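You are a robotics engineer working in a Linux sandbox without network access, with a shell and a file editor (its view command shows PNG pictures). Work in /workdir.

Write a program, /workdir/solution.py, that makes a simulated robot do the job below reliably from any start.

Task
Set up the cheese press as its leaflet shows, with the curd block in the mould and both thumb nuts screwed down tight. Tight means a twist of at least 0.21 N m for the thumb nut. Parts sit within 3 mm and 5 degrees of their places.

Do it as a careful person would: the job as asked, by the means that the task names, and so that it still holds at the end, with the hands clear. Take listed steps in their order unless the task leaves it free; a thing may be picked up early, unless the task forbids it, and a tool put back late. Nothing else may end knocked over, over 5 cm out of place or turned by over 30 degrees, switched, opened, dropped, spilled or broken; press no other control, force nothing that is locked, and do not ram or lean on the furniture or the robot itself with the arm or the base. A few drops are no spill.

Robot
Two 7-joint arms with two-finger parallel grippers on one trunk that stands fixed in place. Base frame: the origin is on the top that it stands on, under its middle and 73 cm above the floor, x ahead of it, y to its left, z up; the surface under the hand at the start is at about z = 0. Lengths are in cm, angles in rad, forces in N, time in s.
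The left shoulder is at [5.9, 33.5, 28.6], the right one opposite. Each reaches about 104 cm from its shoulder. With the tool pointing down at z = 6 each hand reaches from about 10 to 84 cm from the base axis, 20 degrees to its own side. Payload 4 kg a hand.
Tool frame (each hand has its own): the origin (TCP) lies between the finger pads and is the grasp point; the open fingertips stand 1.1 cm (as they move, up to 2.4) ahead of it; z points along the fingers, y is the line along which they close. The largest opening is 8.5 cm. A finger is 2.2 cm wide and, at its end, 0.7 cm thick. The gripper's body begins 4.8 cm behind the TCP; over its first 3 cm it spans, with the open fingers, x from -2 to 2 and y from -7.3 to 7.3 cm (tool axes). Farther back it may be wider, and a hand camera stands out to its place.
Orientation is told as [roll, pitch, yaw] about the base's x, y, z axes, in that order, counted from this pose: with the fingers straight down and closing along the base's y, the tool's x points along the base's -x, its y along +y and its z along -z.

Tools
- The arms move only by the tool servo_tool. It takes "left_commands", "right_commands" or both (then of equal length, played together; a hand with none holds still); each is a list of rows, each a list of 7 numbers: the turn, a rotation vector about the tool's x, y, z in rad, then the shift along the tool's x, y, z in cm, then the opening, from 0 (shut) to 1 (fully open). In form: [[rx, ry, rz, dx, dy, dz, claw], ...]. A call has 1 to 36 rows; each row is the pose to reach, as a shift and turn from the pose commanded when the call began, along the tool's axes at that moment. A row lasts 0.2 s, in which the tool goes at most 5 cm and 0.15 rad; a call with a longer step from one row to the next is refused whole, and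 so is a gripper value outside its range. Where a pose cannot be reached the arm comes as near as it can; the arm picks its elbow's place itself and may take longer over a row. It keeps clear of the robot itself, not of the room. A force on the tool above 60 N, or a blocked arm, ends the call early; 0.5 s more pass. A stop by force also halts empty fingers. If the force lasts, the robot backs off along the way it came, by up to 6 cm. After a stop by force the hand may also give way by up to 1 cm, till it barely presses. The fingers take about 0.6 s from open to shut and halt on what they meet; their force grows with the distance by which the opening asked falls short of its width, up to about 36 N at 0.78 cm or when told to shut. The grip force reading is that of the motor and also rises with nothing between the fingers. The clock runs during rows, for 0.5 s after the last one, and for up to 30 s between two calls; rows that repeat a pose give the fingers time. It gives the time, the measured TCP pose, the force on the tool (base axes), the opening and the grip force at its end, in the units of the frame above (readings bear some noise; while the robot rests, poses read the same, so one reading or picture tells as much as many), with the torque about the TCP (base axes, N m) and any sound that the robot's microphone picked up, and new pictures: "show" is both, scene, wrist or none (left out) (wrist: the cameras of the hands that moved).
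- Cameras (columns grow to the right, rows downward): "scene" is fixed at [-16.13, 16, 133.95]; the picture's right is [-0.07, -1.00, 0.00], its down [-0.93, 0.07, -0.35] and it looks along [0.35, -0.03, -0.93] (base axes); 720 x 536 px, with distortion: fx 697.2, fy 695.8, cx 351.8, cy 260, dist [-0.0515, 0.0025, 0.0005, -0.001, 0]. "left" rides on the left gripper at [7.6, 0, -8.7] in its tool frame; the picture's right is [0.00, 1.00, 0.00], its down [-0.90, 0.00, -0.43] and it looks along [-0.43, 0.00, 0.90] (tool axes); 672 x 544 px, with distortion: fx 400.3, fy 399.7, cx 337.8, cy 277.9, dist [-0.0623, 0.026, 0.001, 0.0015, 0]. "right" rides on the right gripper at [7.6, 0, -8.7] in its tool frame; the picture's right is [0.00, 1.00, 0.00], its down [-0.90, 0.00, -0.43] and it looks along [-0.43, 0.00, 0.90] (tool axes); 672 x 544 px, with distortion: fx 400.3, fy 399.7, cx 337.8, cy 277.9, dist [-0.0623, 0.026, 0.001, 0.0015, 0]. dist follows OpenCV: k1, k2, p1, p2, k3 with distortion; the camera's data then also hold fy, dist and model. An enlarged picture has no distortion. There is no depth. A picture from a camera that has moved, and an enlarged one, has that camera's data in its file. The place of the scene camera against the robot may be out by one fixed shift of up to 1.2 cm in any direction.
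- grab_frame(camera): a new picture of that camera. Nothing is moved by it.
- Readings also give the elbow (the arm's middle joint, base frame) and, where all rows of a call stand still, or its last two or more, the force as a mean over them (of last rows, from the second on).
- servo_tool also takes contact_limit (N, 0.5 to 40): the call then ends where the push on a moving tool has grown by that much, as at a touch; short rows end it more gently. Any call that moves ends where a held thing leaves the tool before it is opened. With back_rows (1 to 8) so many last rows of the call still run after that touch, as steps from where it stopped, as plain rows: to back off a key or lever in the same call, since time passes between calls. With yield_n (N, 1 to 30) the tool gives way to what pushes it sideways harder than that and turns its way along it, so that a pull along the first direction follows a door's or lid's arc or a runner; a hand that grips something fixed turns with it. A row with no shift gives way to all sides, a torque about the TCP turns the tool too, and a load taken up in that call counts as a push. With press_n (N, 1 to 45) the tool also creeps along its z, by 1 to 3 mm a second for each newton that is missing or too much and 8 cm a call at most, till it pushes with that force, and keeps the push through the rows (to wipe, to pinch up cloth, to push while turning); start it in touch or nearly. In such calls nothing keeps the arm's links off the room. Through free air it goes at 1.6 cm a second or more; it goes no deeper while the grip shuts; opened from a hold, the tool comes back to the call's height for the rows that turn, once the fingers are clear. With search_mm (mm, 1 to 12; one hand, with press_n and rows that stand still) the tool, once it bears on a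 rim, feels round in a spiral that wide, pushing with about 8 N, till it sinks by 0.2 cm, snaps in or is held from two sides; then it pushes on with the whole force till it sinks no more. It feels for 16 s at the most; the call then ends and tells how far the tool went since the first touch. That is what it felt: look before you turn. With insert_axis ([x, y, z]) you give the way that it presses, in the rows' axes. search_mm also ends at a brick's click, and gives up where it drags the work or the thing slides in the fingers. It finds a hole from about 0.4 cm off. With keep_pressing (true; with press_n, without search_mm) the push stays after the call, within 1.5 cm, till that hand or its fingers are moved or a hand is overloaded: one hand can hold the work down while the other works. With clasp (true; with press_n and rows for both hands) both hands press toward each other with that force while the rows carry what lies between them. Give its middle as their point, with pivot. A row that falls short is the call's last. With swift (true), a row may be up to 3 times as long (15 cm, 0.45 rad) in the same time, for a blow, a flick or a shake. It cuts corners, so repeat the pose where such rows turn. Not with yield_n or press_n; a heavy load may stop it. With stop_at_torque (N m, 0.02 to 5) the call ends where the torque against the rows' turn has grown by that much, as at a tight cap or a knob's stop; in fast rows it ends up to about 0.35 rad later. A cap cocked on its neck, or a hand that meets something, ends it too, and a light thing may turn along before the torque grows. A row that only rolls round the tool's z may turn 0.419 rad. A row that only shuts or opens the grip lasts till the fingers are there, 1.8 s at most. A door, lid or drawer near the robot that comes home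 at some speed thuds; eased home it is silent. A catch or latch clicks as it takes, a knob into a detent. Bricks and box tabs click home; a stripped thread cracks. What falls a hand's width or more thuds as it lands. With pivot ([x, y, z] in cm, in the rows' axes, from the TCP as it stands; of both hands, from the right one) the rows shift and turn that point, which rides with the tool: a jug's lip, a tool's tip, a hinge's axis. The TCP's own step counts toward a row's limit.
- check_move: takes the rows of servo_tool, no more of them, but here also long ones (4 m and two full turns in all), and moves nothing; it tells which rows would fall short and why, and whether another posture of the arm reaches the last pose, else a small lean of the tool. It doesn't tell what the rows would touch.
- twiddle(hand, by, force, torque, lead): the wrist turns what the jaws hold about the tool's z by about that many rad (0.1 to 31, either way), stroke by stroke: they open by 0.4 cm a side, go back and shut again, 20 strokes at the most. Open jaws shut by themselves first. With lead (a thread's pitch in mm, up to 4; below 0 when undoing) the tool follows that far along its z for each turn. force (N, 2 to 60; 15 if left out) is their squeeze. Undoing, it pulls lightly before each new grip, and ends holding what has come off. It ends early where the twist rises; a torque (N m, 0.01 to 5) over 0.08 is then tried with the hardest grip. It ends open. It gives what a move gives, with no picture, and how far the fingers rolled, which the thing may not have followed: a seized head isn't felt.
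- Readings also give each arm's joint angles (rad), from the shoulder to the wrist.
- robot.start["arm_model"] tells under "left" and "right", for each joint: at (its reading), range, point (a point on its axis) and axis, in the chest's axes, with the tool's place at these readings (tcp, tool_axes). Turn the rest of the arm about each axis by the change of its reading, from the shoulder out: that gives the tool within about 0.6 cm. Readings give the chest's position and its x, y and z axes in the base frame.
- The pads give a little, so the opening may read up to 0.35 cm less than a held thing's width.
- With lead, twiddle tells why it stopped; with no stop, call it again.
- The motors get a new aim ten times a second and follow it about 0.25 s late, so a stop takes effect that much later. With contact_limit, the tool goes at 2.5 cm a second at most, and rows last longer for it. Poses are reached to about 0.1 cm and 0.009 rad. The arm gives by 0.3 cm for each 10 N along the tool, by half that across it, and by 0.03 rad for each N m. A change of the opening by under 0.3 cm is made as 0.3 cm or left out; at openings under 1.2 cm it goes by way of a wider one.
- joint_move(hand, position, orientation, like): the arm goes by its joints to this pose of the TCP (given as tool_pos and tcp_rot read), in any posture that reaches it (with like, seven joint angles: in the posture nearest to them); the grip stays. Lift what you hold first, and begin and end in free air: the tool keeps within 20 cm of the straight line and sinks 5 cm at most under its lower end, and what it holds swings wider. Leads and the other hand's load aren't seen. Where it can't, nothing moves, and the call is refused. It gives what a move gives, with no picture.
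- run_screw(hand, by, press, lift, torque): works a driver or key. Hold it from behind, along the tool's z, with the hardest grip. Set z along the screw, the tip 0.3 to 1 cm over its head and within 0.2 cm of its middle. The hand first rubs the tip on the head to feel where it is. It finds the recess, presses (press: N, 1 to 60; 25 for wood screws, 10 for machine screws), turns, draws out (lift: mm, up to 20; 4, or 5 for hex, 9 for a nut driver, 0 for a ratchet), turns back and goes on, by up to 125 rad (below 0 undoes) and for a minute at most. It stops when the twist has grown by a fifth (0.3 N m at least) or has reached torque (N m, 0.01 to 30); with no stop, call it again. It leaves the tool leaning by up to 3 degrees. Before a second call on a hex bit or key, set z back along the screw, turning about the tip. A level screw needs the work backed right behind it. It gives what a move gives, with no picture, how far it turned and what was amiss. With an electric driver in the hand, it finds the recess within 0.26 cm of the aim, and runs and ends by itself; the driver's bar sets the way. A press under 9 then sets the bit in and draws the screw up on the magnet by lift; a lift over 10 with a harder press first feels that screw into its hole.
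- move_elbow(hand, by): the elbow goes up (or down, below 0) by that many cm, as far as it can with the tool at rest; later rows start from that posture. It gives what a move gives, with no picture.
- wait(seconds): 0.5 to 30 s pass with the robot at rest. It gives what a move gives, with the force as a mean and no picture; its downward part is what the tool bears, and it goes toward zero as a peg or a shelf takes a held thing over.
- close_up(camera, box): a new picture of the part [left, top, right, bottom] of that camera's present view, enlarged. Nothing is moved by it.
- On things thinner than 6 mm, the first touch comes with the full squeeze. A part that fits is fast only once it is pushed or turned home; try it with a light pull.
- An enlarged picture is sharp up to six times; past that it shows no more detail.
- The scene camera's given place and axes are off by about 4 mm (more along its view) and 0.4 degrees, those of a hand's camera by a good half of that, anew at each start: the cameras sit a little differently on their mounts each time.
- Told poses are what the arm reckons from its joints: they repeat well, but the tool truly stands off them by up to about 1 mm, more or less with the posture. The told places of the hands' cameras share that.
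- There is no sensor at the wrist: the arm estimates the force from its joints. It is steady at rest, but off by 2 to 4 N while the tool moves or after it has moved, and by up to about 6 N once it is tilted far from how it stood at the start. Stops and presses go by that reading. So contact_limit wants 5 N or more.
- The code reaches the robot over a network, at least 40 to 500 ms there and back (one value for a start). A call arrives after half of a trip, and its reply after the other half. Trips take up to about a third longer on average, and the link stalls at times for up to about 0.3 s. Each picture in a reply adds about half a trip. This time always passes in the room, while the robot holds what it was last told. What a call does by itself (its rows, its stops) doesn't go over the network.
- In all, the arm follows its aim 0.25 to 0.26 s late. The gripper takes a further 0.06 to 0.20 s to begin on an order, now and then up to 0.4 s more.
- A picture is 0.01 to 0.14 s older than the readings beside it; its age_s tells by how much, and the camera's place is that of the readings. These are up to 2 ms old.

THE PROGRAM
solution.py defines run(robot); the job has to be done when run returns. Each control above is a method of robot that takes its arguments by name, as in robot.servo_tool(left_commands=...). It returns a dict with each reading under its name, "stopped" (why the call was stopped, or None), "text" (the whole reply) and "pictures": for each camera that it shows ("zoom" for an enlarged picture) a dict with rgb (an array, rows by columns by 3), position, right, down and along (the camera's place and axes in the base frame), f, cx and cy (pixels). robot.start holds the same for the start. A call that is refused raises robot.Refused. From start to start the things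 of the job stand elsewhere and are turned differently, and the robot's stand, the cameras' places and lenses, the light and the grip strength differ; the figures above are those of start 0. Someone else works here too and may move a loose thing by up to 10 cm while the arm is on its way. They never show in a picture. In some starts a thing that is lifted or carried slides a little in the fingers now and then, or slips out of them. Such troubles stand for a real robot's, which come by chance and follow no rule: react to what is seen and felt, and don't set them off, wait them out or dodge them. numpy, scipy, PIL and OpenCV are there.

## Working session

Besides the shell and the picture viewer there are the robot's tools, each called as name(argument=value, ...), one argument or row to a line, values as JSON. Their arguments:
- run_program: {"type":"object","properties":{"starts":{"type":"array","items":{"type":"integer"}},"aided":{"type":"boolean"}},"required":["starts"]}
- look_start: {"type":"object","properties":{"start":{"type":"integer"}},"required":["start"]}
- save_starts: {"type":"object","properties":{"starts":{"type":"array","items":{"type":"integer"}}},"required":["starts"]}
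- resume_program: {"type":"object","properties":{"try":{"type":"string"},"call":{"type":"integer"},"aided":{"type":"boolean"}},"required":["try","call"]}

Start 0 reads:
time: 0.0
left_tool_pos: [47.42, 26.54, 26.34]
left_tcp_rot: [0.0, 0.0, 0.0]
left_force: [0.0, 0.0, 0.0]
left_wrist_torque: [0.0, 0.0, 0.0]
left_grip_width: 8.52
left_grasp_force: 0.0
left_joint angles: [-0.192, 0.346, -0.473, 1.627, 0.166, 1.21, 2.827]
left_elbow: [19.59, 36.29, 68.31]
right_tool_pos: [36.37, -9.51, 36.84]
right_tcp_rot: [-0.002, 0.002, 0.0]
right_force: [0.0, 0.0, 0.0]
right_wrist_torque: [0.0, 0.0, 0.0]
right_grip_width: 8.52
right_grasp_force: 0.1
right_joint angles: [0.407, 0.185, -0.309, 1.464, 0.056, 1.503, 2.426]
right_elbow: [13.21, -30.49, 69.99]
chest position: [-0.0, 0.01, 28.58]
chest axes: [[1.0, 0.0, 0.0], [0.0, 1.0, 0.0], [0.0, 0.0, 1.0]]
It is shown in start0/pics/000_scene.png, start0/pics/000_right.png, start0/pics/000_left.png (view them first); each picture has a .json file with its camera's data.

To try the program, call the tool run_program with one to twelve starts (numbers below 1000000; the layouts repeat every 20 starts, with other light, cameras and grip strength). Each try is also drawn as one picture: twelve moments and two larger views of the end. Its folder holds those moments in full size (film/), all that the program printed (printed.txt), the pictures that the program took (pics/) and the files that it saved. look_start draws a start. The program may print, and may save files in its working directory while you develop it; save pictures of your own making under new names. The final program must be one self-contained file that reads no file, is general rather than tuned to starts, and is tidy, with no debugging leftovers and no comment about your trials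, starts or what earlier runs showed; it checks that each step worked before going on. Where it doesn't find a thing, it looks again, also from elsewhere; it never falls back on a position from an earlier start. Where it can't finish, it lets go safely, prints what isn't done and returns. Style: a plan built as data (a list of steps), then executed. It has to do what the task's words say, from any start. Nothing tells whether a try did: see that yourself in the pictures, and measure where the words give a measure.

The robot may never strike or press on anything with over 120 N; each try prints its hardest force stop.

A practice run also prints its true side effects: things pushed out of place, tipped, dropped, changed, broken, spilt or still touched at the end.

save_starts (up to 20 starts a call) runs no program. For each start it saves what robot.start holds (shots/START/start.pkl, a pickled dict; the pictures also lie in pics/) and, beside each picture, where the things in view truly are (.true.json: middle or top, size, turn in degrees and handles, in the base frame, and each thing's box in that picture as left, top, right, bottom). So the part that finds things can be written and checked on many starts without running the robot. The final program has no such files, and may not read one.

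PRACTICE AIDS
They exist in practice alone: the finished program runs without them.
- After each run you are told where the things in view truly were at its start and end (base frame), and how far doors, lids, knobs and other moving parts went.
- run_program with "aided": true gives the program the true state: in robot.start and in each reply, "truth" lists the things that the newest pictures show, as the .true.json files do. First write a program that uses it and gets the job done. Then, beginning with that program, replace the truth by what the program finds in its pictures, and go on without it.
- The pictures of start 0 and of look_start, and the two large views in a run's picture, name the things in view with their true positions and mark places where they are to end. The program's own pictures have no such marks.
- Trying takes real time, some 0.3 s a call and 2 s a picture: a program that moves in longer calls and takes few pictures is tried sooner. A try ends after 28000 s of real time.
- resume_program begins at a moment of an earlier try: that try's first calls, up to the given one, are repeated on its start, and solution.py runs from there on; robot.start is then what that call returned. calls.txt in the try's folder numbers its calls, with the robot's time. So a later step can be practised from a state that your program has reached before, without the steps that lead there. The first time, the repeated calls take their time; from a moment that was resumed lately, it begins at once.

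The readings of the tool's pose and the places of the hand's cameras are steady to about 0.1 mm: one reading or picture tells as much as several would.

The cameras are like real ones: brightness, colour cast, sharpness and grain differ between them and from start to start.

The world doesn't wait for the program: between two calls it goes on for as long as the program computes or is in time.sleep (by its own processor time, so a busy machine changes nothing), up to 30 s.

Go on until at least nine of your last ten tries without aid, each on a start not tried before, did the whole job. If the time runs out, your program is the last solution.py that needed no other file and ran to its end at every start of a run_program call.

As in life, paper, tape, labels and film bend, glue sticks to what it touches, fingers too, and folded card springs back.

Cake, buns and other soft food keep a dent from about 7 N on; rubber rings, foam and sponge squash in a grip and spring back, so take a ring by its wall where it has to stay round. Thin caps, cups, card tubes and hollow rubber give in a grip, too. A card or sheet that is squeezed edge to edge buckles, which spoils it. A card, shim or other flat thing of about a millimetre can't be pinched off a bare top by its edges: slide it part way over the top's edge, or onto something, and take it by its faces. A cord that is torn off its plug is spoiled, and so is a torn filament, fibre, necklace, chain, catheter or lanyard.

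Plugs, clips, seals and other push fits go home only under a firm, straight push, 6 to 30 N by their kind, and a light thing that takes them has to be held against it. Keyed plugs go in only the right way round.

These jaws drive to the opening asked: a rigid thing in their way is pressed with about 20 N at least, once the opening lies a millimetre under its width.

```bash
cd /workdir; ls -laR . | head -50; cat start0/pics/*.json; nproc; free -g; python3 -V; pip list 2>/dev/null | head -50
```

```text
.:
total 16
drwxr-xr-x  4 agent agent 4096 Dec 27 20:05 .
drwxr-xr-x 22 root  root  4096 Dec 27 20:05 ..
drwxr-xr-x  2 agent agent 4096 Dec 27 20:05 pics
drwxr-xr-x  3 agent agent 4096 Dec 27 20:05 start0

./pics:
total 8
drwxr-xr-x 2 agent agent 4096 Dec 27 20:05 .
drwxr-xr-x 4 agent agent 4096 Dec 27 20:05 ..

./start0:
total 12
drwxr-xr-x 3 agent agent 4096 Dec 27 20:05 .
drwxr-xr-x 4 agent agent 4096 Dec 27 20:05 ..
drwxr-xr-x 2 agent agent 4096 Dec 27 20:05 pics

./start0/pics:
total 1496
drwxr-xr-x 2 agent agent   4096 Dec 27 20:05 .
drwxr-xr-x 3 agent agent   4096 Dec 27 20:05 ..
-rw-r--r-- 1 agent agent    269 Jan  1  1970 000_left.json
-rw-r--r-- 1 agent agent 394365 Jan  1  1970 000_left.png
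-rw-r--r-- 1 agent agent    269 Jan  1  1970 000_right.json
-rw-r--r-- 1 agent agent 542683 Jan  1  1970 000_right.png
-rw-r--r-- 1 agent agent    274 Jan  1  1970 000_scene.json
-rw-r--r-- 1 agent agent 565789 Jan  1  1970 000_scene.png
{"position": [39.75, 26.62, 35.03], "right": [0.0007, 1.0, -0.0007], "down": [0.9025, -0.0003, 0.4307], "along": [0.4307, -0.001, -0.9025], "f": 400.3, "cx": 337.8, "cy": 277.9, "fy": 399.7, "dist": [-0.0623, 0.026, 0.001, 0.0015, 0], "model": "radial", "age_s": 0.056}{"position": [28.81, -9.46, 45.59], "right": [0.0004, 1.0, -0.0017], "down": [0.9031, 0.0003, 0.4294], "along": [0.4294, -0.0017, -0.9031], "f": 400.3, "cx": 337.8, "cy": 277.9, "fy": 399.7, "dist": [-0.0623, 0.026, 0.001, 0.0015, 0], "model": "radial", "age_s": 0.024}{"position": [-16.13, 16.0, 133.95], "right": [-0.0704, -0.9975, 0.0], "down": [-0.9326, 0.0658, -0.3548], "along": [0.3539, -0.025, -0.9349], "f": 697.2, "cx": 351.8, "cy": 260.0, "fy": 695.8, "dist": [-0.0515, 0.0025, 0.0005, -0.001, 0], "model": "radial", "age_s": 0.026}2
               total        used        free      shared  buff/cache   available
Mem:               3           0           3           0           0           3
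Swap:              0           0           0
Python 3.13.15
```

View /workdir/start0/pics/000_scene.png

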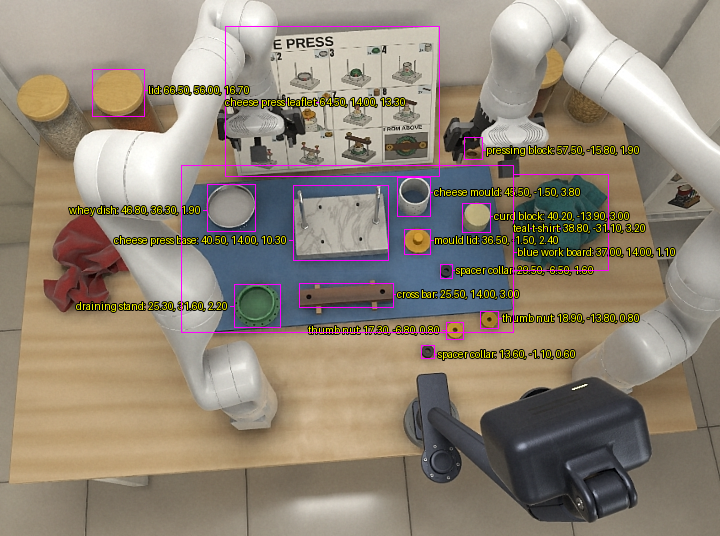

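View /workdir/start0/pics/000_right.png

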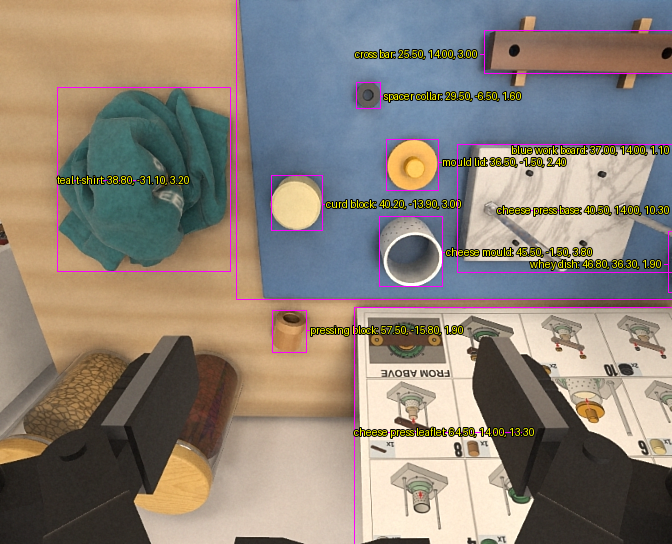

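View /workdir/start0/pics/000_left.png

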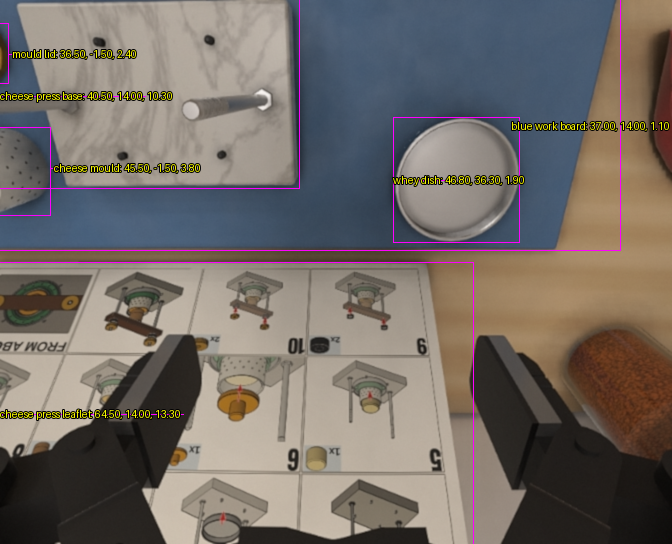

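save_starts(
  starts=[0,1,2,3,4,5,6,7,8,9,10,11,12,13,14,15,16,17,18,19],
)

```text
shots/0: start.pkl, pics/000_scene.true.json, pics/000_right.true.json, pics/000_left.true.json
shots/1: start.pkl, pics/000_scene.true.json, pics/000_right.true.json, pics/000_left.true.json
shots/2: start.pkl, pics/000_scene.true.json, pics/000_right.true.json, pics/000_left.true.json
shots/3: start.pkl, pics/000_scene.true.json, pics/000_right.true.json, pics/000_left.true.json
shots/4: start.pkl, pics/000_scene.true.json, pics/000_right.true.json, pics/000_left.true.json
shots/5: start.pkl, pics/000_scene.true.json, pics/000_right.true.json, pics/000_left.true.json
shots/6: start.pkl, pics/000_scene.true.json, pics/000_right.true.json, pics/000_left.true.json
shots/7: start.pkl, pics/000_scene.true.json, pics/000_right.true.json, pics/000_left.true.json
shots/8: start.pkl, pics/000_scene.true.json, pics/000_right.true.json, pics/000_left.true.json
shots/9: start.pkl, pics/000_scene.true.json, pics/000_right.true.json, pics/000_left.true.json
shots/10: start.pkl, pics/000_scene.true.json, pics/000_right.true.json, pics/000_left.true.json
shots/11: start.pkl, pics/000_scene.true.json, pics/000_right.true.json, pics/000_left.true.json
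shots/12: start.pkl, pics/000_scene.true.json, pics/000_right.true.json, pics/000_left.true.json
shots/13: start.pkl, pics/000_scene.true.json, pics/000_right.true.json, pics/000_left.true.json
shots/14: start.pkl, pics/000_scene.true.json, pics/000_right.true.json, pics/000_left.true.json
shots/15: start.pkl, pics/000_scene.true.json, pics/000_right.true.json, pics/000_left.true.json
shots/16: start.pkl, pics/000_scene.true.json, pics/000_right.true.json, pics/000_left.true.json
shots/17: start.pkl, pics/000_scene.true.json, pics/000_right.true.json, pics/000_left.true.json
shots/18: start.pkl, pics/000_scene.true.json, pics/000_right.true.json, pics/000_left.true.json
shots/19: start.pkl, pics/000_scene.true.json, pics/000_right.true.json, pics/000_left.true.json
```

```bash
cd /workdir; ls -R shots | head -30; python3 -c "
import numpy, scipy, PIL, cv2
print(numpy.__version__, scipy.__version__, PIL.__version__, cv2.__version__)
try:
    import matplotlib; print('mpl')
except Exception as e: print(e)
"
```

```text
shots:
0
1
10
11
12
13
14
15
16
17
18
19
2
3
4
5
6
7
8
9

shots/0:
pics
start.pkl

shots/0/pics:
000_left.json
000_left.png
000_left.true.json
2.3.5 1.16.1 12.3.0 4.12.0
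No module named 'matplotlib'
```

```bash
cd /workdir; cat shots/0/pics/000_scene.true.json; echo; python3 -c "
import pickle
s=pickle.load(open('shots/0/start.pkl','rb'))
for k,v in s.items():
    if k=='pictures':
        for c,p in v.items(): print(c,{a:(b if a!='rgb' else b.shape) for a,b in p.items()})
    else: print(k,':',v)
"
mkdir -p dev; python3 -c "
from PIL import Image
for g in range(5):
    M=Image.new('RGB',(1440,1072))
    for i in range(4):
        M.paste(Image.open(f'shots/{g*4+i}/pics/000_scene.png'),((i%2)*720,(i//2)*536))
    M.save(f'dev/m{g}.png')
"
```

```text
{"time_s": 0.0, "things": [{"name": "whey dish", "centre": [46.8, 36.3, 1.9], "size": [10.0, 10.0, 1.8], "yaw": 77.0, "tilt": 0, "foot_top_z": [1.0, 2.8], "box": [207, 184, 255, 231]}, {"name": "draining stand", "centre": [25.3, 31.6, 2.2], "size": [9.1, 9.1, 2.4], "yaw": 148.0, "tilt": 0, "foot_top_z": [1.0, 3.4], "box": [234, 284, 280, 327]}, {"name": "cheese mould", "centre": [45.5, -1.5, 3.8], "size": [6.2, 6.2, 5.6], "yaw": -90.0, "tilt": 0, "foot_top_z": [1.0, 6.6], "box": [397, 177, 430, 216]}, {"name": "curd block", "centre": [40.2, -13.9, 3.0], "size": [5.2, 5.2, 4.0], "yaw": -169.0, "tilt": 0, "foot_top_z": [1.0, 5.0], "box": [462, 203, 490, 232]}, {"name": "mould lid", "centre": [36.5, -1.5, 2.4], "size": [5.4, 5.4, 2.8], "yaw": -90.0, "tilt": 0, "foot_top_z": [1.0, 3.8], "box": [404, 229, 430, 254]}, {"name": "pressing block", "centre": [57.5, -15.8, 1.9], "size": [3.8, 3.8, 4.0], "yaw": -104.0, "tilt": 91, "foot_top_z": [-0.8, 4.5], "box": [464, 137, 482, 159]}, {"name": "cross bar", "centre": [25.5, 14.0, 3.0], "size": [18.4, 3.2, 1.6], "yaw": -90.0, "tilt": 0, "foot_top_z": [2.2, 3.8], "box": [299, 283, 393, 307]}, {"name": "spacer collar", "centre": [13.6, -1.1, 0.6], "size":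 [2.4, 2.4, 1.2], "yaw": 30.0, "tilt": 0, "foot_top_z": [0.0, 1.2], "box": [421, 345, 434, 358]}, {"name": "spacer collar", "centre": [29.5, -6.5, 1.6], "size": [2.4, 2.4, 1.2], "yaw": -90.0, "tilt": 0, "foot_top_z": [1.0, 2.2], "box": [440, 264, 452, 278]}, {"name": "thumb nut", "centre": [17.3, -6.8, 0.8], "size": [3.2, 3.2, 1.5], "yaw": 125.0, "tilt": 0, "foot_top_z": [0.0, 1.5], "box": [446, 322, 463, 339]}, {"name": "thumb nut", "centre": [18.9, -13.8, 0.8], "size": [3.2, 3.2, 1.5], "yaw": 45.0, "tilt": 0, "foot_top_z": [0.0, 1.5], "box": [480, 311, 498, 328]}, {"name": "cheese press leaflet", "centre": [64.5, 14.0, 13.3], "size": [42.0, 19.3, 26.5], "yaw": -90.0, "tilt": 0, "foot_top_z": [0.0, 26.5], "box": [225, 26, 439, 176]}, {"name": "cheese press base", "centre": [40.5, 14.0, 10.3], "size": [18.5, 12.5, 18.6], "yaw": -90.0, "tilt": 0, "foot_top_z": [1.0, 19.6], "box": [293, 185, 388, 260]}, {"name": "blue work board", "centre": [37.0, 14.0, 1.1], "size": [66.0, 32.6, 2.2], "yaw": -90.0, "tilt": 0, "foot_top_z": [0.0, 2.2], "box": [181, 165, 513, 332]}, {"name": "lid", "centre": [66.5, 56.0, 16.7], "size": [10.0, 10.0, 2.5], "yaw": -90.0, "tilt": 0, "foot_top_z": [15.4, 18.0], "box": [92, 69, 144, 116]}, {"name": "teal t-shirt", "centre": [38.8, -31.1, 3.2], "corners": [[28.7, -26.0, 0.4], [43.5, -42.8, 0.8], [48.7, -35.5, 0.2], [31.7, -21.1, 0.4]], "top_z": 11.1, "own_corners": [[30.9, -31.5, 0.1], [38.1, -30.7, 0.1], [43.7, -40.9, 0.1], [33.3, -23.4, 0.1]], "lies_open": 0.2, "neck": [47.2, -33.3, 0.5], "box": [513, 174, 608, 270]}]}
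stopped : None
text : time: 0.0
left_tool_pos: [47.42, 26.54, 26.34]
left_tcp_rot: [0.0, 0.0, 0.0]
left_force: [0.0, 0.0, 0.0]
left_wrist_torque: [0.0, 0.0, 0.0]
left_grip_width: 8.52
left_grasp_force: 0.0
left_joint angles: [-0.192, 0.346, -0.473, 1.627, 0.166, 1.21, 2.827]
left_elbow: [19.59, 36.29, 68.31]
right_tool_pos: [36.37, -9.51, 36.84]
right_tcp_rot: [-0.002, 0.002, 0.0]
right_force: [0.0, 0.0, 0.0]
right_wrist_torque: [0.0, 0.0, 0.0]
right_grip_width: 8.52
right_grasp_force: 0.1
right_joint angles: [0.407, 0.185, -0.309, 1.464, 0.056, 1.503, 2.426]
right_elbow: [13.21, -30.49, 69.99]
chest position: [-0.0, 0.01, 28.58]
chest axes: [[1.0, 0.0, 0.0], [0.0, 1.0, 0.0], [0.0, 0.0, 1.0]]
time : 0.0
left_tool_pos : [47.42, 26.54, 26.34]
left_tcp_rot : [0.0, 0.0, 0.0]
left_force : [0.0, 0.0, 0.0]
left_wrist_torque : [0.0, 0.0, 0.0]
left_grip_width : 8.52
left_grasp_force : 0.0
left_joint angles : [-0.192, 0.346, -0.473, 1.627, 0.166, 1.21, 2.827]
left_elbow : [19.59, 36.29, 68.31]
right_tool_pos : [36.37, -9.51, 36.84]
right_tcp_rot : [-0.002, 0.002, 0.0]
right_force : [0.0, 0.0, 0.0]
right_wrist_torque : [0.0, 0.0, 0.0]
right_grip_width : 8.52
right_grasp_force : 0.1
right_joint angles : [0.407, 0.185, -0.309, 1.464, 0.056, 1.503, 2.426]
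right_elbow : [13.21, -30.49, 69.99]
chest position : [-0.0, 0.01, 28.58]
chest axes : [[1.0, 0.0, 0.0], [0.0, 1.0, 0.0], [0.0, 0.0, 1.0]]
scene {'position': array([-16.13,  16.  , 133.95]), 'right': array([-0.0704, -0.9975,  0.    ]), 'down': array([-0.9326,  0.0658, -0.3548]), 'along': array([ 0.3539, -0.025 , -0.9349]), 'f': 697.2, 'cx': 351.8, 'cy': 260.0, 'fy': 695.8, 'dist': array([-0.0515,  0.0025,  0.0005, -0.001 ,  0.    ]), 'model': 'radial', 'age_s': 0.026, 'rgb': (536, 720, 3)}
right {'position': array([28.81, -9.46, 45.59]), 'right': array([ 4.0e-04,  1.0e+00, -1.7e-03]), 'down': array([9.031e-01, 3.000e-04, 4.294e-01]), 'along': array([ 0.4294, -0.0017, -0.9031]), 'f': 400.3, 'cx': 337.8, 'cy': 277.9, 'fy': 399.7, 'dist': array([-0.0623,  0.026 ,  0.001 ,  0.0015,  0.    ]), 'model': 'radial', 'age_s': 0.024, 'rgb': (544, 672, 3)}
left {'position': array([39.75, 26.62, 35.03]), 'right': array([ 7.e-04,  1.e+00, -7.e-04]), 'down': array([ 9.025e-01, -3.000e-04,  4.307e-01]), 'along': array([ 0.4307, -0.001 , -0.9025]), 'f': 400.3, 'cx': 337.8, 'cy': 277.9, 'fy': 399.7, 'dist': array([-0.0623,  0.026 ,  0.001 ,  0.0015,  0.    ]), 'model': 'radial', 'age_s': 0.056, 'rgb': (544, 672, 3)}
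arm_model : {'left': {'at': [-0.19286, 0.34505, -0.47229, 1.62577, 0.16511, 1.21004, 2.82796], 'range': [[-3.05433, 3.05433], [-2.19911, 2.19911], [-3.05433, 3.05433], [0.03491, 2.53073], [-3.05433, 3.05433], [-2.04204, 2.04204], [-3.05433, 3.05433]], 'point': [[6.0, 33.0, -12.83], [5.9, 33.53, 0.0], [12.76, 35.52, 19.8], [19.58, 36.27, 39.7], [37.98, 29.64, 32.45], [47.4, 26.56, 28.72], [47.4, 26.54, 11.97]], 'axis': [[0.0, 0.0, -1.0], [-0.1916, 0.9815, 0.0], [0.3319, 0.0648, 0.9411], [0.2495, 0.9561, -0.1538], [0.8901, -0.289, -0.3525], [0.3088, 0.9511, 0.0], [0.0004, -0.0001, -1.0]], 'slides': [False, False, False, False, False, False, False], 'tcp': [47.41, 26.54, -2.23], 'tool_axes': [[-1.0, 0.0004, -0.0004], [0.0004, 1.0, -0.0001], [0.0004, -0.0001, -1.0]]}, 'right': {'at': [0.40701, 0.18553, -0.30875, 1.46468, 0.05637, 1.5022, 2.42688], 'range': [[-3.05433, 3.05433], [-2.19911, 2.19911], [-3.05433, 3.05433], [0.03491, 2.53073], [-3.05433, 3.05433], [-2.04204, 2.04204], [-3.05433, 3.05433]], 'point': [[6.0, -33.0, -12.83], [6.21, -33.49, 0.0], [10.03, -32.54, 20.68], [13.18, -30.52, 41.39], [28.46, -16.42, 39.96], [36.43, -9.48, 39.21], [36.4, -9.49, 22.46]], 'axis': [[0.0, 0.0, 1.0], [-0.3959, 0.9183, 0.0], [-0.1694, -0.073, -0.9828], [-0.6514, 0.7567, 0.056], [-0.7534, -0.6538, 0.0706], [-0.6554, 0.7553, -0.0001], [0.0015, 0.0014, 1.0]], 'slides': [False, False, False, False, False, False, False], 'tcp': [36.38, -9.51, 8.26], 'tool_axes': [[-1.0, 0.0001, 0.0015], [0.0001, 1.0, -0.0014], [-0.0015, -0.0014, -1.0]]}}
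```

View /workdir/dev/m0.png

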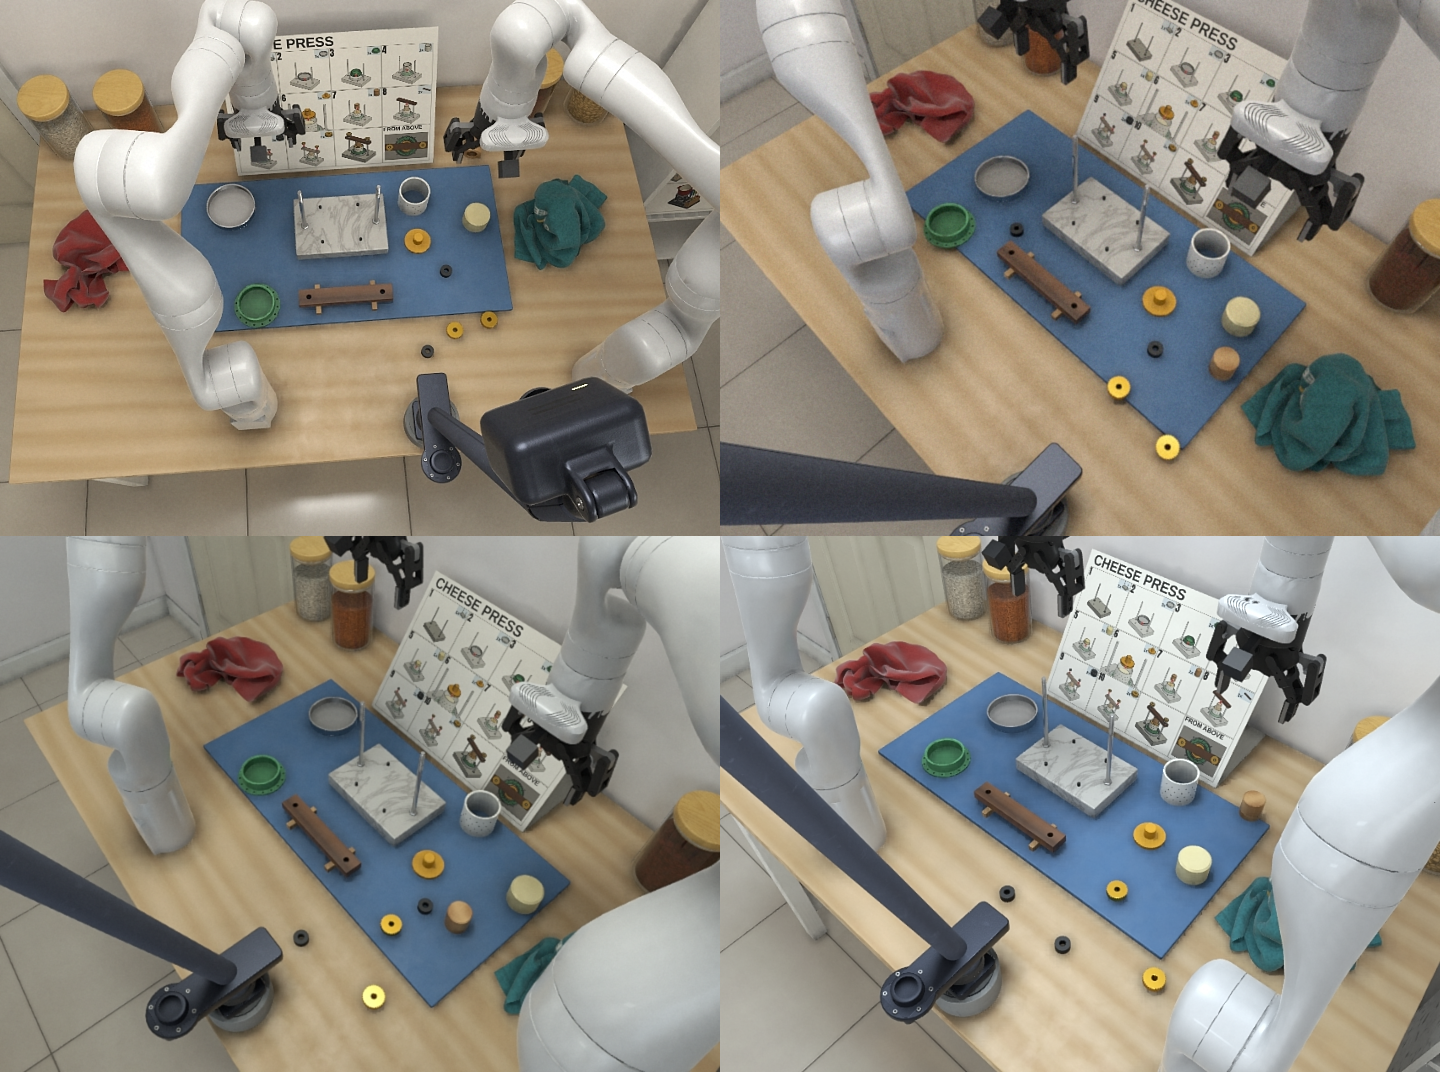

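```bash
cd /workdir; cat > dev/truth.py <<'E'
import json,glob,pickle
def truth(s):
    T=[]
    for c in ('scene','left','right'):
        for t in json.load(open(f'/workdir/shots/{s}/pics/000_{c}.true.json'))['things']:
            if not any(u['name']==t['name'] and u['centre']==t['centre'] for u in T): T.append(t)
    return T
if __name__=='__main__':
    names=['cheese press base','blue work board','cheese press leaflet','cross bar','whey dish','draining stand','cheese mould','curd block','mould lid','pressing block','spacer collar','thumb nut']
    for n in names:
        print(n)
        for s in range(20):
            print('  ',s,' | '.join(f"{t['centre']} y{t['yaw']:.0f} t{t['tilt']}" for t in truth(s) if t['name']==n), end=';' if s%3!=2 else '\n')
        print()
    print(set((t['name'],tuple(t.get('size',()))) for s in range(20) for t in truth(s)))
    for s in range(20):
        p=pickle.load(open(f'/workdir/shots/{s}/start.pkl','rb'))
        print(s,p['left_tool_pos'],p['right_tool_pos'],p['left_tcp_rot'],p['pictures']['scene']['position'],p['pictures']['scene']['f'],p['pictures']['left']['f'],p['pictures']['left']['rgb'].shape,p['chest position'], p['arm_model']['left']['point'][0])
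E
python3 dev/truth.py
```

```text
cheese press base
   0 [40.5, 14.0, 10.3] y-90 t0;   1 [40.5, 24.0, 10.3] y-90 t0;   2 [40.5, 14.0, 10.3] y-90 t0
   3 [40.5, 14.0, 10.3] y-90 t0;   4 [35.5, 9.0, 10.3] y-90 t0;   5 [35.5, 9.0, 10.3] y-90 t0
   6 [40.5, 24.0, 10.3] y-90 t0;   7 [40.5, 9.0, 10.3] y-90 t0;   8 [40.5, 14.0, 10.3] y-90 t0
   9 ;   10 [40.5, 24.0, 10.3] y-90 t0;   11 [35.5, 14.0, 10.3] y-90 t0
   12 [40.5, 14.0, 10.3] y-90 t0;   13 [40.5, 24.0, 10.3] y-90 t0;   14 [35.5, 9.0, 10.3] y-90 t0
   15 [40.5, 14.0, 10.3] y-90 t0;   16 [40.5, 24.0, 10.3] y-90 t0;   17 [40.5, 24.0, 10.3] y-90 t0
   18 ;   19 [40.5, 4.0, 10.3] y-90 t0;
blue work board
   0 [37.0, 14.0, 1.1] y-90 t0;   1 [37.0, 24.0, 1.1] y-90 t0;   2 
   3 [37.0, 14.0, 1.1] y-90 t0;   4 ;   5 [32.0, 9.0, 1.1] y-90 t0
   6 ;   7 [37.0, 9.0, 1.1] y-90 t0;   8 [37.0, 14.0, 1.1] y-90 t0
   9 ;   10 ;   11 [32.0, 14.0, 1.1] y-90 t0
   12 [37.0, 14.0, 1.1] y-90 t0;   13 ;   14 [32.0, 9.0, 1.1] y-90 t0
   15 [37.0, 14.0, 1.1] y-90 t0;   16 [37.0, 24.0, 1.1] y-90 t0;   17 [37.0, 24.0, 1.1] y-90 t0
   18 ;   19 [37.0, 4.0, 1.1] y-90 t0;
cheese press leaflet
   0 [64.5, 14.0, 13.3] y-90 t0;   1 [64.5, 24.0, 13.3] y-90 t0;   2 [64.5, 14.0, 13.3] y-90 t0
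   3 [64.5, 14.0, 13.3] y-90 t0;   4 [59.5, 9.0, 13.3] y-90 t0;   5 [59.5, 9.0, 13.3] y-90 t0
   6 [64.5, 24.0, 13.3] y-90 t0;   7 [64.5, 9.0, 13.3] y-90 t0;   8 [64.5, 14.0, 13.3] y-90 t0
   9 [64.5, 24.0, 13.3] y-90 t0;   10 [64.5, 24.0, 13.3] y-90 t0;   11 [59.5, 14.0, 13.3] y-90 t0
   12 [64.5, 14.0, 13.3] y-90 t0;   13 ;   14 [59.5, 9.0, 13.3] y-90 t0
   15 [64.6, 15.5, 13.3] y-90 t0;   16 ;   17 [64.5, 24.0, 13.3] y-90 t0
   18 ;   19 [64.5, 4.0, 13.3] y-90 t0;
cross bar
   0 [25.5, 14.0, 3.0] y-90 t0;   1 [25.5, 24.0, 3.0] y-90 t0;   2 [25.5, 14.0, 3.0] y-90 t0
   3 [25.5, 14.0, 3.0] y-90 t0;   4 [20.5, 9.0, 3.0] y-90 t0;   5 [20.5, 9.0, 3.0] y-90 t0
   6 [25.5, 24.0, 3.0] y-90 t0;   7 [25.5, 9.0, 3.0] y-90 t0;   8 [25.5, 14.0, 3.0] y-90 t0
   9 [25.5, 24.0, 3.0] y-90 t0;   10 [25.5, 24.0, 3.0] y-90 t0;   11 [20.5, 14.0, 3.0] y-90 t0
   12 [25.5, 14.0, 3.0] y-90 t0;   13 [25.5, 24.0, 3.0] y-90 t0;   14 [20.5, 9.0, 3.0] y-90 t0
   15 [25.5, 14.0, 3.0] y-90 t0;   16 [25.5, 24.0, 3.0] y-90 t0;   17 [25.5, 24.0, 3.0] y-90 t0
   18 [25.5, 19.0, 3.0] y-90 t0;   19 [25.5, 4.0, 3.0] y-90 t0;
whey dish
   0 [46.8, 36.3, 1.9] y77 t0;   1 [36.2, 45.7, 1.9] y-80 t0;   2 [45.6, 36.3, 1.9] y5 t0
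   3 [44.5, 34.0, 1.9] y-90 t0;   4 [39.5, 29.0, 1.9] y-90 t0;   5 [39.5, 29.0, 1.9] y-90 t0
   6 [46.7, 41.9, 1.9] y1 t0;   7 [47.7, 29.6, 1.9] y-10 t0;   8 [44.5, 34.0, 1.9] y-90 t0
   9 [43.0, 43.4, 1.9] y-173 t0;   10 [42.2, 44.1, 1.9] y101 t0;   11 [34.6, 32.8, 1.9] y-94 t0
   12 [44.5, 34.0, 1.9] y-90 t0;   13 [44.9, 46.5, 1.9] y82 t0;   14 [36.8, 31.4, 1.9] y-176 t0
   15 [44.5, 34.0, 1.9] y-90 t0;   16 [44.5, 44.0, 1.9] y-90 t0;   17 [44.5, 44.0, 1.9] y-90 t0
   18 [47.3, 38.8, 1.9] y78 t0;   19 [43.5, 21.7, 1.9] y-57 t0;
draining stand
   0 [25.3, 31.6, 2.2] y148 t0;   1 [22.6, 44.5, 2.2] y66 t0;   2 [25.4, 32.4, 2.2] y150 t0
   3 [27.5, 34.8, 2.2] y-7 t0;   4 [23.1, 34.8, 2.2] y168 t0;   5 [21.9, 31.0, 2.2] y-90 t0
   6 [29.8, 53.3, 2.2] y29 t0;   7 [28.5, 33.0, 2.2] y-108 t0;   8 [22.8, 35.9, 2.2] y-33 t0
   9 [30.8, 47.2, 2.2] y11 t0;   10 [21.9, 44.9, 2.2] y-100 t0;   11 [21.5, 34.4, 2.2] y-171 t0
   12 [28.6, 39.7, 2.2] y115 t0;   13 [30.1, 52.9, 2.2] y124 t0;   14 [19.7, 29.6, 2.2] y123 t0
   15 [30.3, 37.9, 2.2] y-50 t0;   16 [31.3, 47.2, 2.2] y172 t0;   17 [26.8, 45.8, 2.2] y132 t0
   18 [30.5, 46.8, 2.2] y-5 t0;   19 [22.4, 22.9, 2.2] y149 t0;
cheese mould
   0 [45.5, -1.5, 3.8] y-90 t0;   1 [47.9, 7.9, 3.8] y-56 t0;   2 [49.6, -0.6, 3.8] y-164 t0
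   3 [48.9, -2.6, 3.8] y-27 t0;   4 [42.3, -9.5, 3.8] y-147 t0;   5 [40.5, -6.5, 3.8] y-90 t0
   6 [44.4, 6.3, 3.8] y-170 t0;   7 [45.5, -6.5, 3.8] y-90 t0;   8 [48.3, -6.8, 3.8] y-146 t0
   9 [49.6, 8.8, 3.8] y179 t0;   10 [47.1, 8.6, 3.8] y-7 t0;   11 [40.5, -1.5, 3.8] y-90 t0
   12 [47.1, -3.0, 3.8] y89 t0;   13 [46.8, 9.1, 3.8] y156 t0;   14 [41.0, -9.5, 3.8] y-102 t0
   15 [48.2, -6.2, 3.8] y-104 t0;   16 [45.5, 8.5, 3.8] y-90 t0;   17 [48.0, 6.5, 3.8] y104 t0
   18 [47.9, 3.8, 3.8] y-69 t0;   19 [48.6, -11.3, 3.8] y-96 t0;
curd block
   0 [40.2, -13.9, 3.0] y-169 t0;   1 [42.4, -2.8, 3.0] y-170 t0;   2 [44.0, -15.9, 3.0] y88 t0
   3 [36.1, -14.0, 3.0] y166 t0;   4 [39.1, -18.2, 3.0] y-166 t0;   5 [36.2, -17.6, 3.0] y123 t0
   6 [51.2, -4.7, 3.0] y17 t0;   7 [34.6, -19.6, 3.0] y-12 t0;   8 [43.4, -16.4, 3.0] y116 t0
   9 [48.3, -0.3, 3.0] y34 t0;   10 [48.2, -2.4, 3.0] y-66 t0;   11 [49.6, -14.8, 2.7] y-64 t20
   12 [44.0, -16.0, 3.0] y-123 t0;   13 [46.9, -4.4, 3.0] y-60 t0;   14 [39.0, -20.6, 3.0] y-180 t0
   15 [55.1, -15.8, 2.6] y13 t17;   16 [48.7, -1.5, 3.0] y-18 t0;   17 [47.5, -3.7, 3.0] y25 t0
   18 [53.0, -13.5, 3.0] y-4 t0;   19 [47.6, -22.6, 3.0] y-74 t0;
mould lid
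   0 [36.5, -1.5, 2.4] y-90 t0;   1 [36.5, 8.5, 2.4] y-90 t0;   2 [36.5, -1.5, 2.4] y-90 t0
   3 [37.4, -4.7, 2.4] y8 t0;   4 [31.5, -6.5, 2.4] y-90 t0;   5 [31.5, -6.5, 2.4] y-90 t0
   6 [36.5, 8.5, 2.4] y-90 t0;   7 [36.5, -6.5, 2.4] y-90 t0;   8 [37.3, -1.6, 2.4] y-63 t0
   9 [37.9, 7.0, 2.4] y77 t0;   10 [36.5, 8.5, 2.4] y-90 t0;   11 [45.7, 9.0, 2.4] y-88 t0
   12 [38.9, -4.0, 2.4] y-134 t0;   13 [38.1, 5.9, 2.4] y-76 t0;   14 [28.1, -5.6, 2.4] y12 t0
   15 [36.5, -1.5, 2.4] y-90 t0;   16 [36.5, 8.5, 2.4] y-90 t0;   17 [36.5, 8.5, 2.4] y-90 t0
   18 [37.1, 0.4, 2.4] y-54 t0;   19 [36.5, -11.5, 2.4] y-90 t0;
pressing block
   0 [57.5, -15.8, 1.9] y-104 t91;   1 [34.2, -5.6, 3.0] y6 t0;   2 [32.8, -11.9, 3.0] y116 t0
   3 [53.2, -14.9, 3.0] y-166 t0;   4 [29.6, -14.3, 3.0] y104 t0;   5 [52.6, -15.6, 1.9] y95 t90
   6 [40.4, -1.5, 3.0] y134 t0;   7 [56.8, -20.4, 1.9] y78 t90;   8 [34.3, -16.1, 3.0] y-63 t0
   9 [35.3, -2.9, 3.0] y-123 t0;   10 [36.8, -5.1, 3.0] y-90 t0;   11 [41.5, -11.9, 3.0] y-44 t0
   12 [35.1, -16.2, 3.0] y-25 t0;   13 [33.3, -1.8, 3.0] y-169 t0;   14 [31.0, -14.0, 3.0] y81 t0
   15 [47.1, -16.1, 3.0] y137 t0;   16 [38.4, -4.7, 3.0] y43 t0;   17 [39.9, -4.2, 3.0] y-146 t0
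   18 [46.2, -11.0, 3.0] y-105 t0;   19 [39.0, -22.4, 3.0] y-36 t0;
spacer collar
   0 [13.6, -1.1, 0.6] y30 t0 | [29.5, -6.5, 1.6] y-90 t0;   1 [30.2, 35.3, 1.6] y-77 t0 | [29.5, 3.5, 1.6] y-90 t0;   2 [12.3, 1.6, 0.6] y-116 t0 | [30.7, -6.9, 1.6] y178 t0
   3 [14.2, 5.8, 0.6] y-81 t0 | [13.1, -6.6, 0.6] y-115 t0;   4 [25.1, -8.8, 1.6] y171 t0 | [19.1, -10.7, 1.6] y-57 t0;   5 [22.6, -6.1, 1.6] y162 t0 | [24.5, -11.5, 1.6] y-90 t0
   6 [23.8, 10.4, 1.6] y25 t0 | [29.5, 3.5, 1.6] y-90 t0;   7 [31.3, -5.5, 1.6] y-94 t0 | [29.5, -11.5, 1.6] y-90 t0;   8 [30.1, 10.5, 1.6] y-130 t0 | [29.5, -6.5, 1.6] y-90 t0
   9 [21.5, 9.7, 1.6] y-123 t0 | [29.5, 3.5, 1.6] y-90 t0;   10 [12.0, 11.7, 0.6] y-90 t0 | [23.7, 2.8, 1.6] y-21 t0;   11 [10.0, 2.6, 0.6] y160 t0 | [25.4, -7.3, 1.6] y86 t0
   12 [30.6, 7.1, 1.6] y-48 t0 | [31.4, -6.6, 1.6] y-5 t0;   13 [15.6, 15.0, 0.6] y58 t0 | [29.5, 3.5, 1.6] y-90 t0;   14 [9.4, -3.2, 0.6] y33 t0 | [13.0, -11.2, 0.6] y73 t0
   15 [26.6, -1.0, 1.6] y-15 t0 | [13.8, -6.1, 0.6] y-20 t0;   16 [30.7, 29.8, 1.6] y14 t0 | [17.7, 2.8, 0.6] y-26 t0;   17 [30.3, 16.2, 1.6] y160 t0 | [29.5, 3.5, 1.6] y-90 t0
   18 [26.1, 6.1, 1.6] y35 t0 | [29.5, -1.5, 1.6] y-90 t0;   19 [21.3, -9.5, 1.6] y-14 t0 | [31.6, -17.8, 1.6] y168 t0;
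thumb nut
   0 [17.3, -6.8, 0.8] y125 t0 | [18.9, -13.8, 0.8] y45 t0;   1 [20.9, 3.3, 1.8] y-40 t0 | [19.5, -7.3, 0.9] y107 t15;   2 [24.2, -6.0, 1.8] y-90 t0 | [15.1, -12.6, 0.8] y159 t0
   3 [25.0, -7.4, 1.8] y94 t0 | [17.3, -20.1, 0.8] y-107 t0;   4 [12.5, -11.7, 0.8] y102 t0 | [14.7, -17.2, 1.0] y22 t16;   5 [11.8, -11.3, 0.8] y7 t0 | [14.2, -21.1, 0.9] y-6 t14
   6 [24.2, 4.0, 1.8] y-90 t0 | [16.7, 2.1, 0.8] y-138 t0;   7 [24.2, -11.0, 1.8] y-90 t0 | [17.4, -17.9, 0.8] y-117 t0;   8 [16.1, -5.0, 0.8] y-2 t0 | [26.9, -12.6, 1.8] y29 t0
   9 [24.2, 4.0, 1.8] y-90 t0 | [27.2, -7.5, 1.8] y178 t0;   10 [16.9, 3.0, 0.8] y83 t0 | [25.5, -6.9, 1.8] y31 t0;   11 [16.1, -6.4, 1.8] y50 t0 | [12.9, -21.3, 0.8] y15 t0
   12 [24.2, -6.0, 1.8] y-90 t0 | [16.9, -20.2, 0.8] y-180 t0;   13 [17.6, 3.9, 0.8] y-113 t0 | [27.4, -5.1, 1.8] y-157 t0;   14 [19.2, -11.0, 1.8] y-90 t0 | [16.2, -19.6, 1.8] y154 t0
   15 [24.2, -6.0, 1.8] y-90 t0 | [19.0, -17.3, 0.8] y64 t0;   16 [30.1, 3.1, 1.8] y-138 t0 | [23.6, -9.9, 1.2] y-46 t40;   17 [24.2, 4.0, 1.8] y-90 t0 | [24.6, -6.9, 1.8] y56 t0
   18 [24.2, -1.0, 1.8] y-90 t0 | [19.3, -16.9, 0.8] y121 t0;   19 [15.5, -17.2, 0.8] y98 t0 | [15.9, -27.2, 0.8] y-149 t0;
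{('whey dish', (10.0, 10.0, 1.8)), ('teal t-shirt', ()), ('cheese mould', (6.2, 6.2, 5.6)), ('thumb nut', (3.2, 3.2, 1.5)), ('mould lid', (5.4, 5.4, 2.8)), ('curd block', (5.2, 5.2, 4.0)), ('cheese press leaflet', (42.0, 19.3, 26.5)), ('red napkin', ()), ('glass storage jar', (10.0, 10.0, 16.4)), ('cross bar', (18.4, 3.2, 1.6)), ('draining stand', (9.1, 9.1, 2.4)), ('blue work board', (66.0, 32.6, 2.2)), ('spacer collar', (2.4, 2.4, 1.2)), ('lid', (10.0, 10.0, 2.5)), ('pressing block', (3.8, 3.8, 4.0)), ('cheese press base', (18.5, 12.5, 18.6))}
0 [47.42, 26.54, 26.34] [36.37, -9.51, 36.84] [0.0, 0.0, 0.0] [-16.13  16.   133.95] 697.2 400.3 (544, 672, 3) [-0.0, 0.01, 28.58] [6.0, 33.0, -12.83]
1 [40.06, 36.74, 30.72] [37.63, -1.51, 33.2] [0.0, -0.002, 0.0] [ -5.95 -13.34  82.71] 581.2 400.3 (544, 672, 3) [-0.0, -0.0, 28.57] [6.0, 33.0, -12.83]
2 [47.72, 26.04, 35.58] [44.78, -10.38, 27.15] [0.0, -0.002, 0.002] [ -3.9  -30.62  82.41] 549.3 400.3 (544, 672, 3) [-0.01, 0.0, 28.57] [6.0, 33.0, -12.83]
3 [40.73, 21.38, 34.15] [44.02, -13.26, 31.4] [0.0, 0.0, 0.002] [-19.69 -35.68  83.62] 615.9 400.3 (544, 672, 3) [-0.0, 0.01, 28.56] [6.0, 33.0, -12.83]
4 [47.64, 26.26, 32.2] [43.9, -13.66, 30.45] [0.002, -0.003, 0.002] [-16.5  -31.89  80.73] 583.5 400.3 (544, 672, 3) [0.01, 0.01, 28.59] [6.0, 33.0, -12.83]
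5 [50.09, 21.09, 28.45] [43.77, -14.08, 33.04] [-0.002, -0.002, 0.002] [ -1.9  -39.77  85.49] 592.5 400.3 (544, 672, 3) [0.0, -0.01, 28.58] [6.0, 33.0, -12.83]
6 [46.04, 45.84, 32.47] [37.61, 0.29, 30.47] [0.0, 0.0, -0.002] [ -9.93 -16.53  88.37] 622.3 400.3 (544, 672, 3) [0.01, 0.0, 28.59] [6.0, 33.0, -12.83]
7 [41.72, 19.2, 28.77] [48.58, -24.45, 32.98] [0.0, 0.002, 0.0] [ -6.69 -38.63  85.55] 656.2 400.3 (544, 672, 3) [-0.02, -0.01, 28.58] [6.0, 33.0, -12.83]
8 [45.13, 30.29, 27.19] [36.16, -10.4, 36.68] [0.0, -0.002, 0.001] [-15.99 -31.91  75.38] 667.7 400.3 (544, 672, 3) [-0.0, -0.0, 28.57] [6.0, 33.0, -12.83]
9 [53.51, 43.97, 30.3] [37.57, -1.46, 30.44] [-0.001, 0.005, 0.0] [-18.69 -33.46 112.06] 697.2 400.3 (544, 672, 3) [-0.0, -0.0, 28.56] [6.0, 33.0, -12.83]
10 [45.8, 46.55, 31.48] [37.57, 1.04, 29.87] [0.0, 0.0, 0.002] [ 7.06 83.94 68.72] 601.1 400.3 (544, 672, 3) [-0.01, 0.02, 28.56] [6.0, 33.0, -12.83]
11 [39.84, 22.9, 31.54] [45.28, -7.92, 34.94] [0.0, 0.0, 0.0] [-4.55  8.25 99.37] 609.9 400.3 (544, 672, 3) [-0.01, -0.01, 28.56] [6.0, 33.0, -12.83]
12 [47.25, 26.88, 32.22] [43.94, -13.62, 30.95] [0.0, 0.0, 0.0] [-14.06 -31.59  77.58] 560.3 400.3 (544, 672, 3) [0.01, -0.02, 28.55] [6.0, 33.0, -12.83]
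13 [42.92, 54.24, 28.18] [37.58, 1.24, 36.49] [0.0, 0.0, 0.0] [ 5.52 90.96 72.01] 549.9 400.3 (544, 672, 3) [-0.0, 0.0, 28.58] [6.0, 33.0, -12.83]
14 [43.24, 15.62, 29.33] [42.69, -16.97, 29.01] [0.0, 0.0, 0.0] [ -4.15 -36.62  87.45] 581.4 400.3 (544, 672, 3) [-0.02, -0.02, 28.59] [6.0, 33.0, -12.83]
15 [48.36, 24.9, 29.52] [36.28, -10.04, 34.74] [0.0, -0.002, 0.002] [ 8.44 90.46 66.76] 648.9 400.3 (544, 672, 3) [0.0, 0.01, 28.55] [6.0, 33.0, -12.83]
16 [41.74, 46.85, 30.45] [37.49, -2.95, 31.15] [0.002, 0.0, 0.0] [ -5.49 -33.65  77.01] 585.0 400.3 (544, 672, 3) [0.01, -0.0, 28.58] [6.0, 33.0, -12.83]
17 [42.42, 40.27, 35.68] [37.61, 0.03, 34.15] [0.0, 0.0, 0.001] [13.6  82.12 75.71] 557.0 400.3 (544, 672, 3) [-0.01, 0.0, 28.58] [6.0, 33.0, -12.83]
18 [51.82, 45.69, 29.21] [44.83, -10.25, 30.8] [0.0, -0.002, 0.0] [-22.67 -34.89  71.03] 603.7 400.3 (544, 672, 3) [0.0, 0.0, 28.59] [6.0, 33.0, -12.83]
19 [45.14, 8.72, 28.31] [40.57, -21.72, 35.27] [0.0, 0.0, 0.0] [ 11.86 -69.43  58.77] 565.8 400.3 (544, 672, 3) [-0.01, -0.01, 28.56] [6.0, 33.0, -12.83]
```

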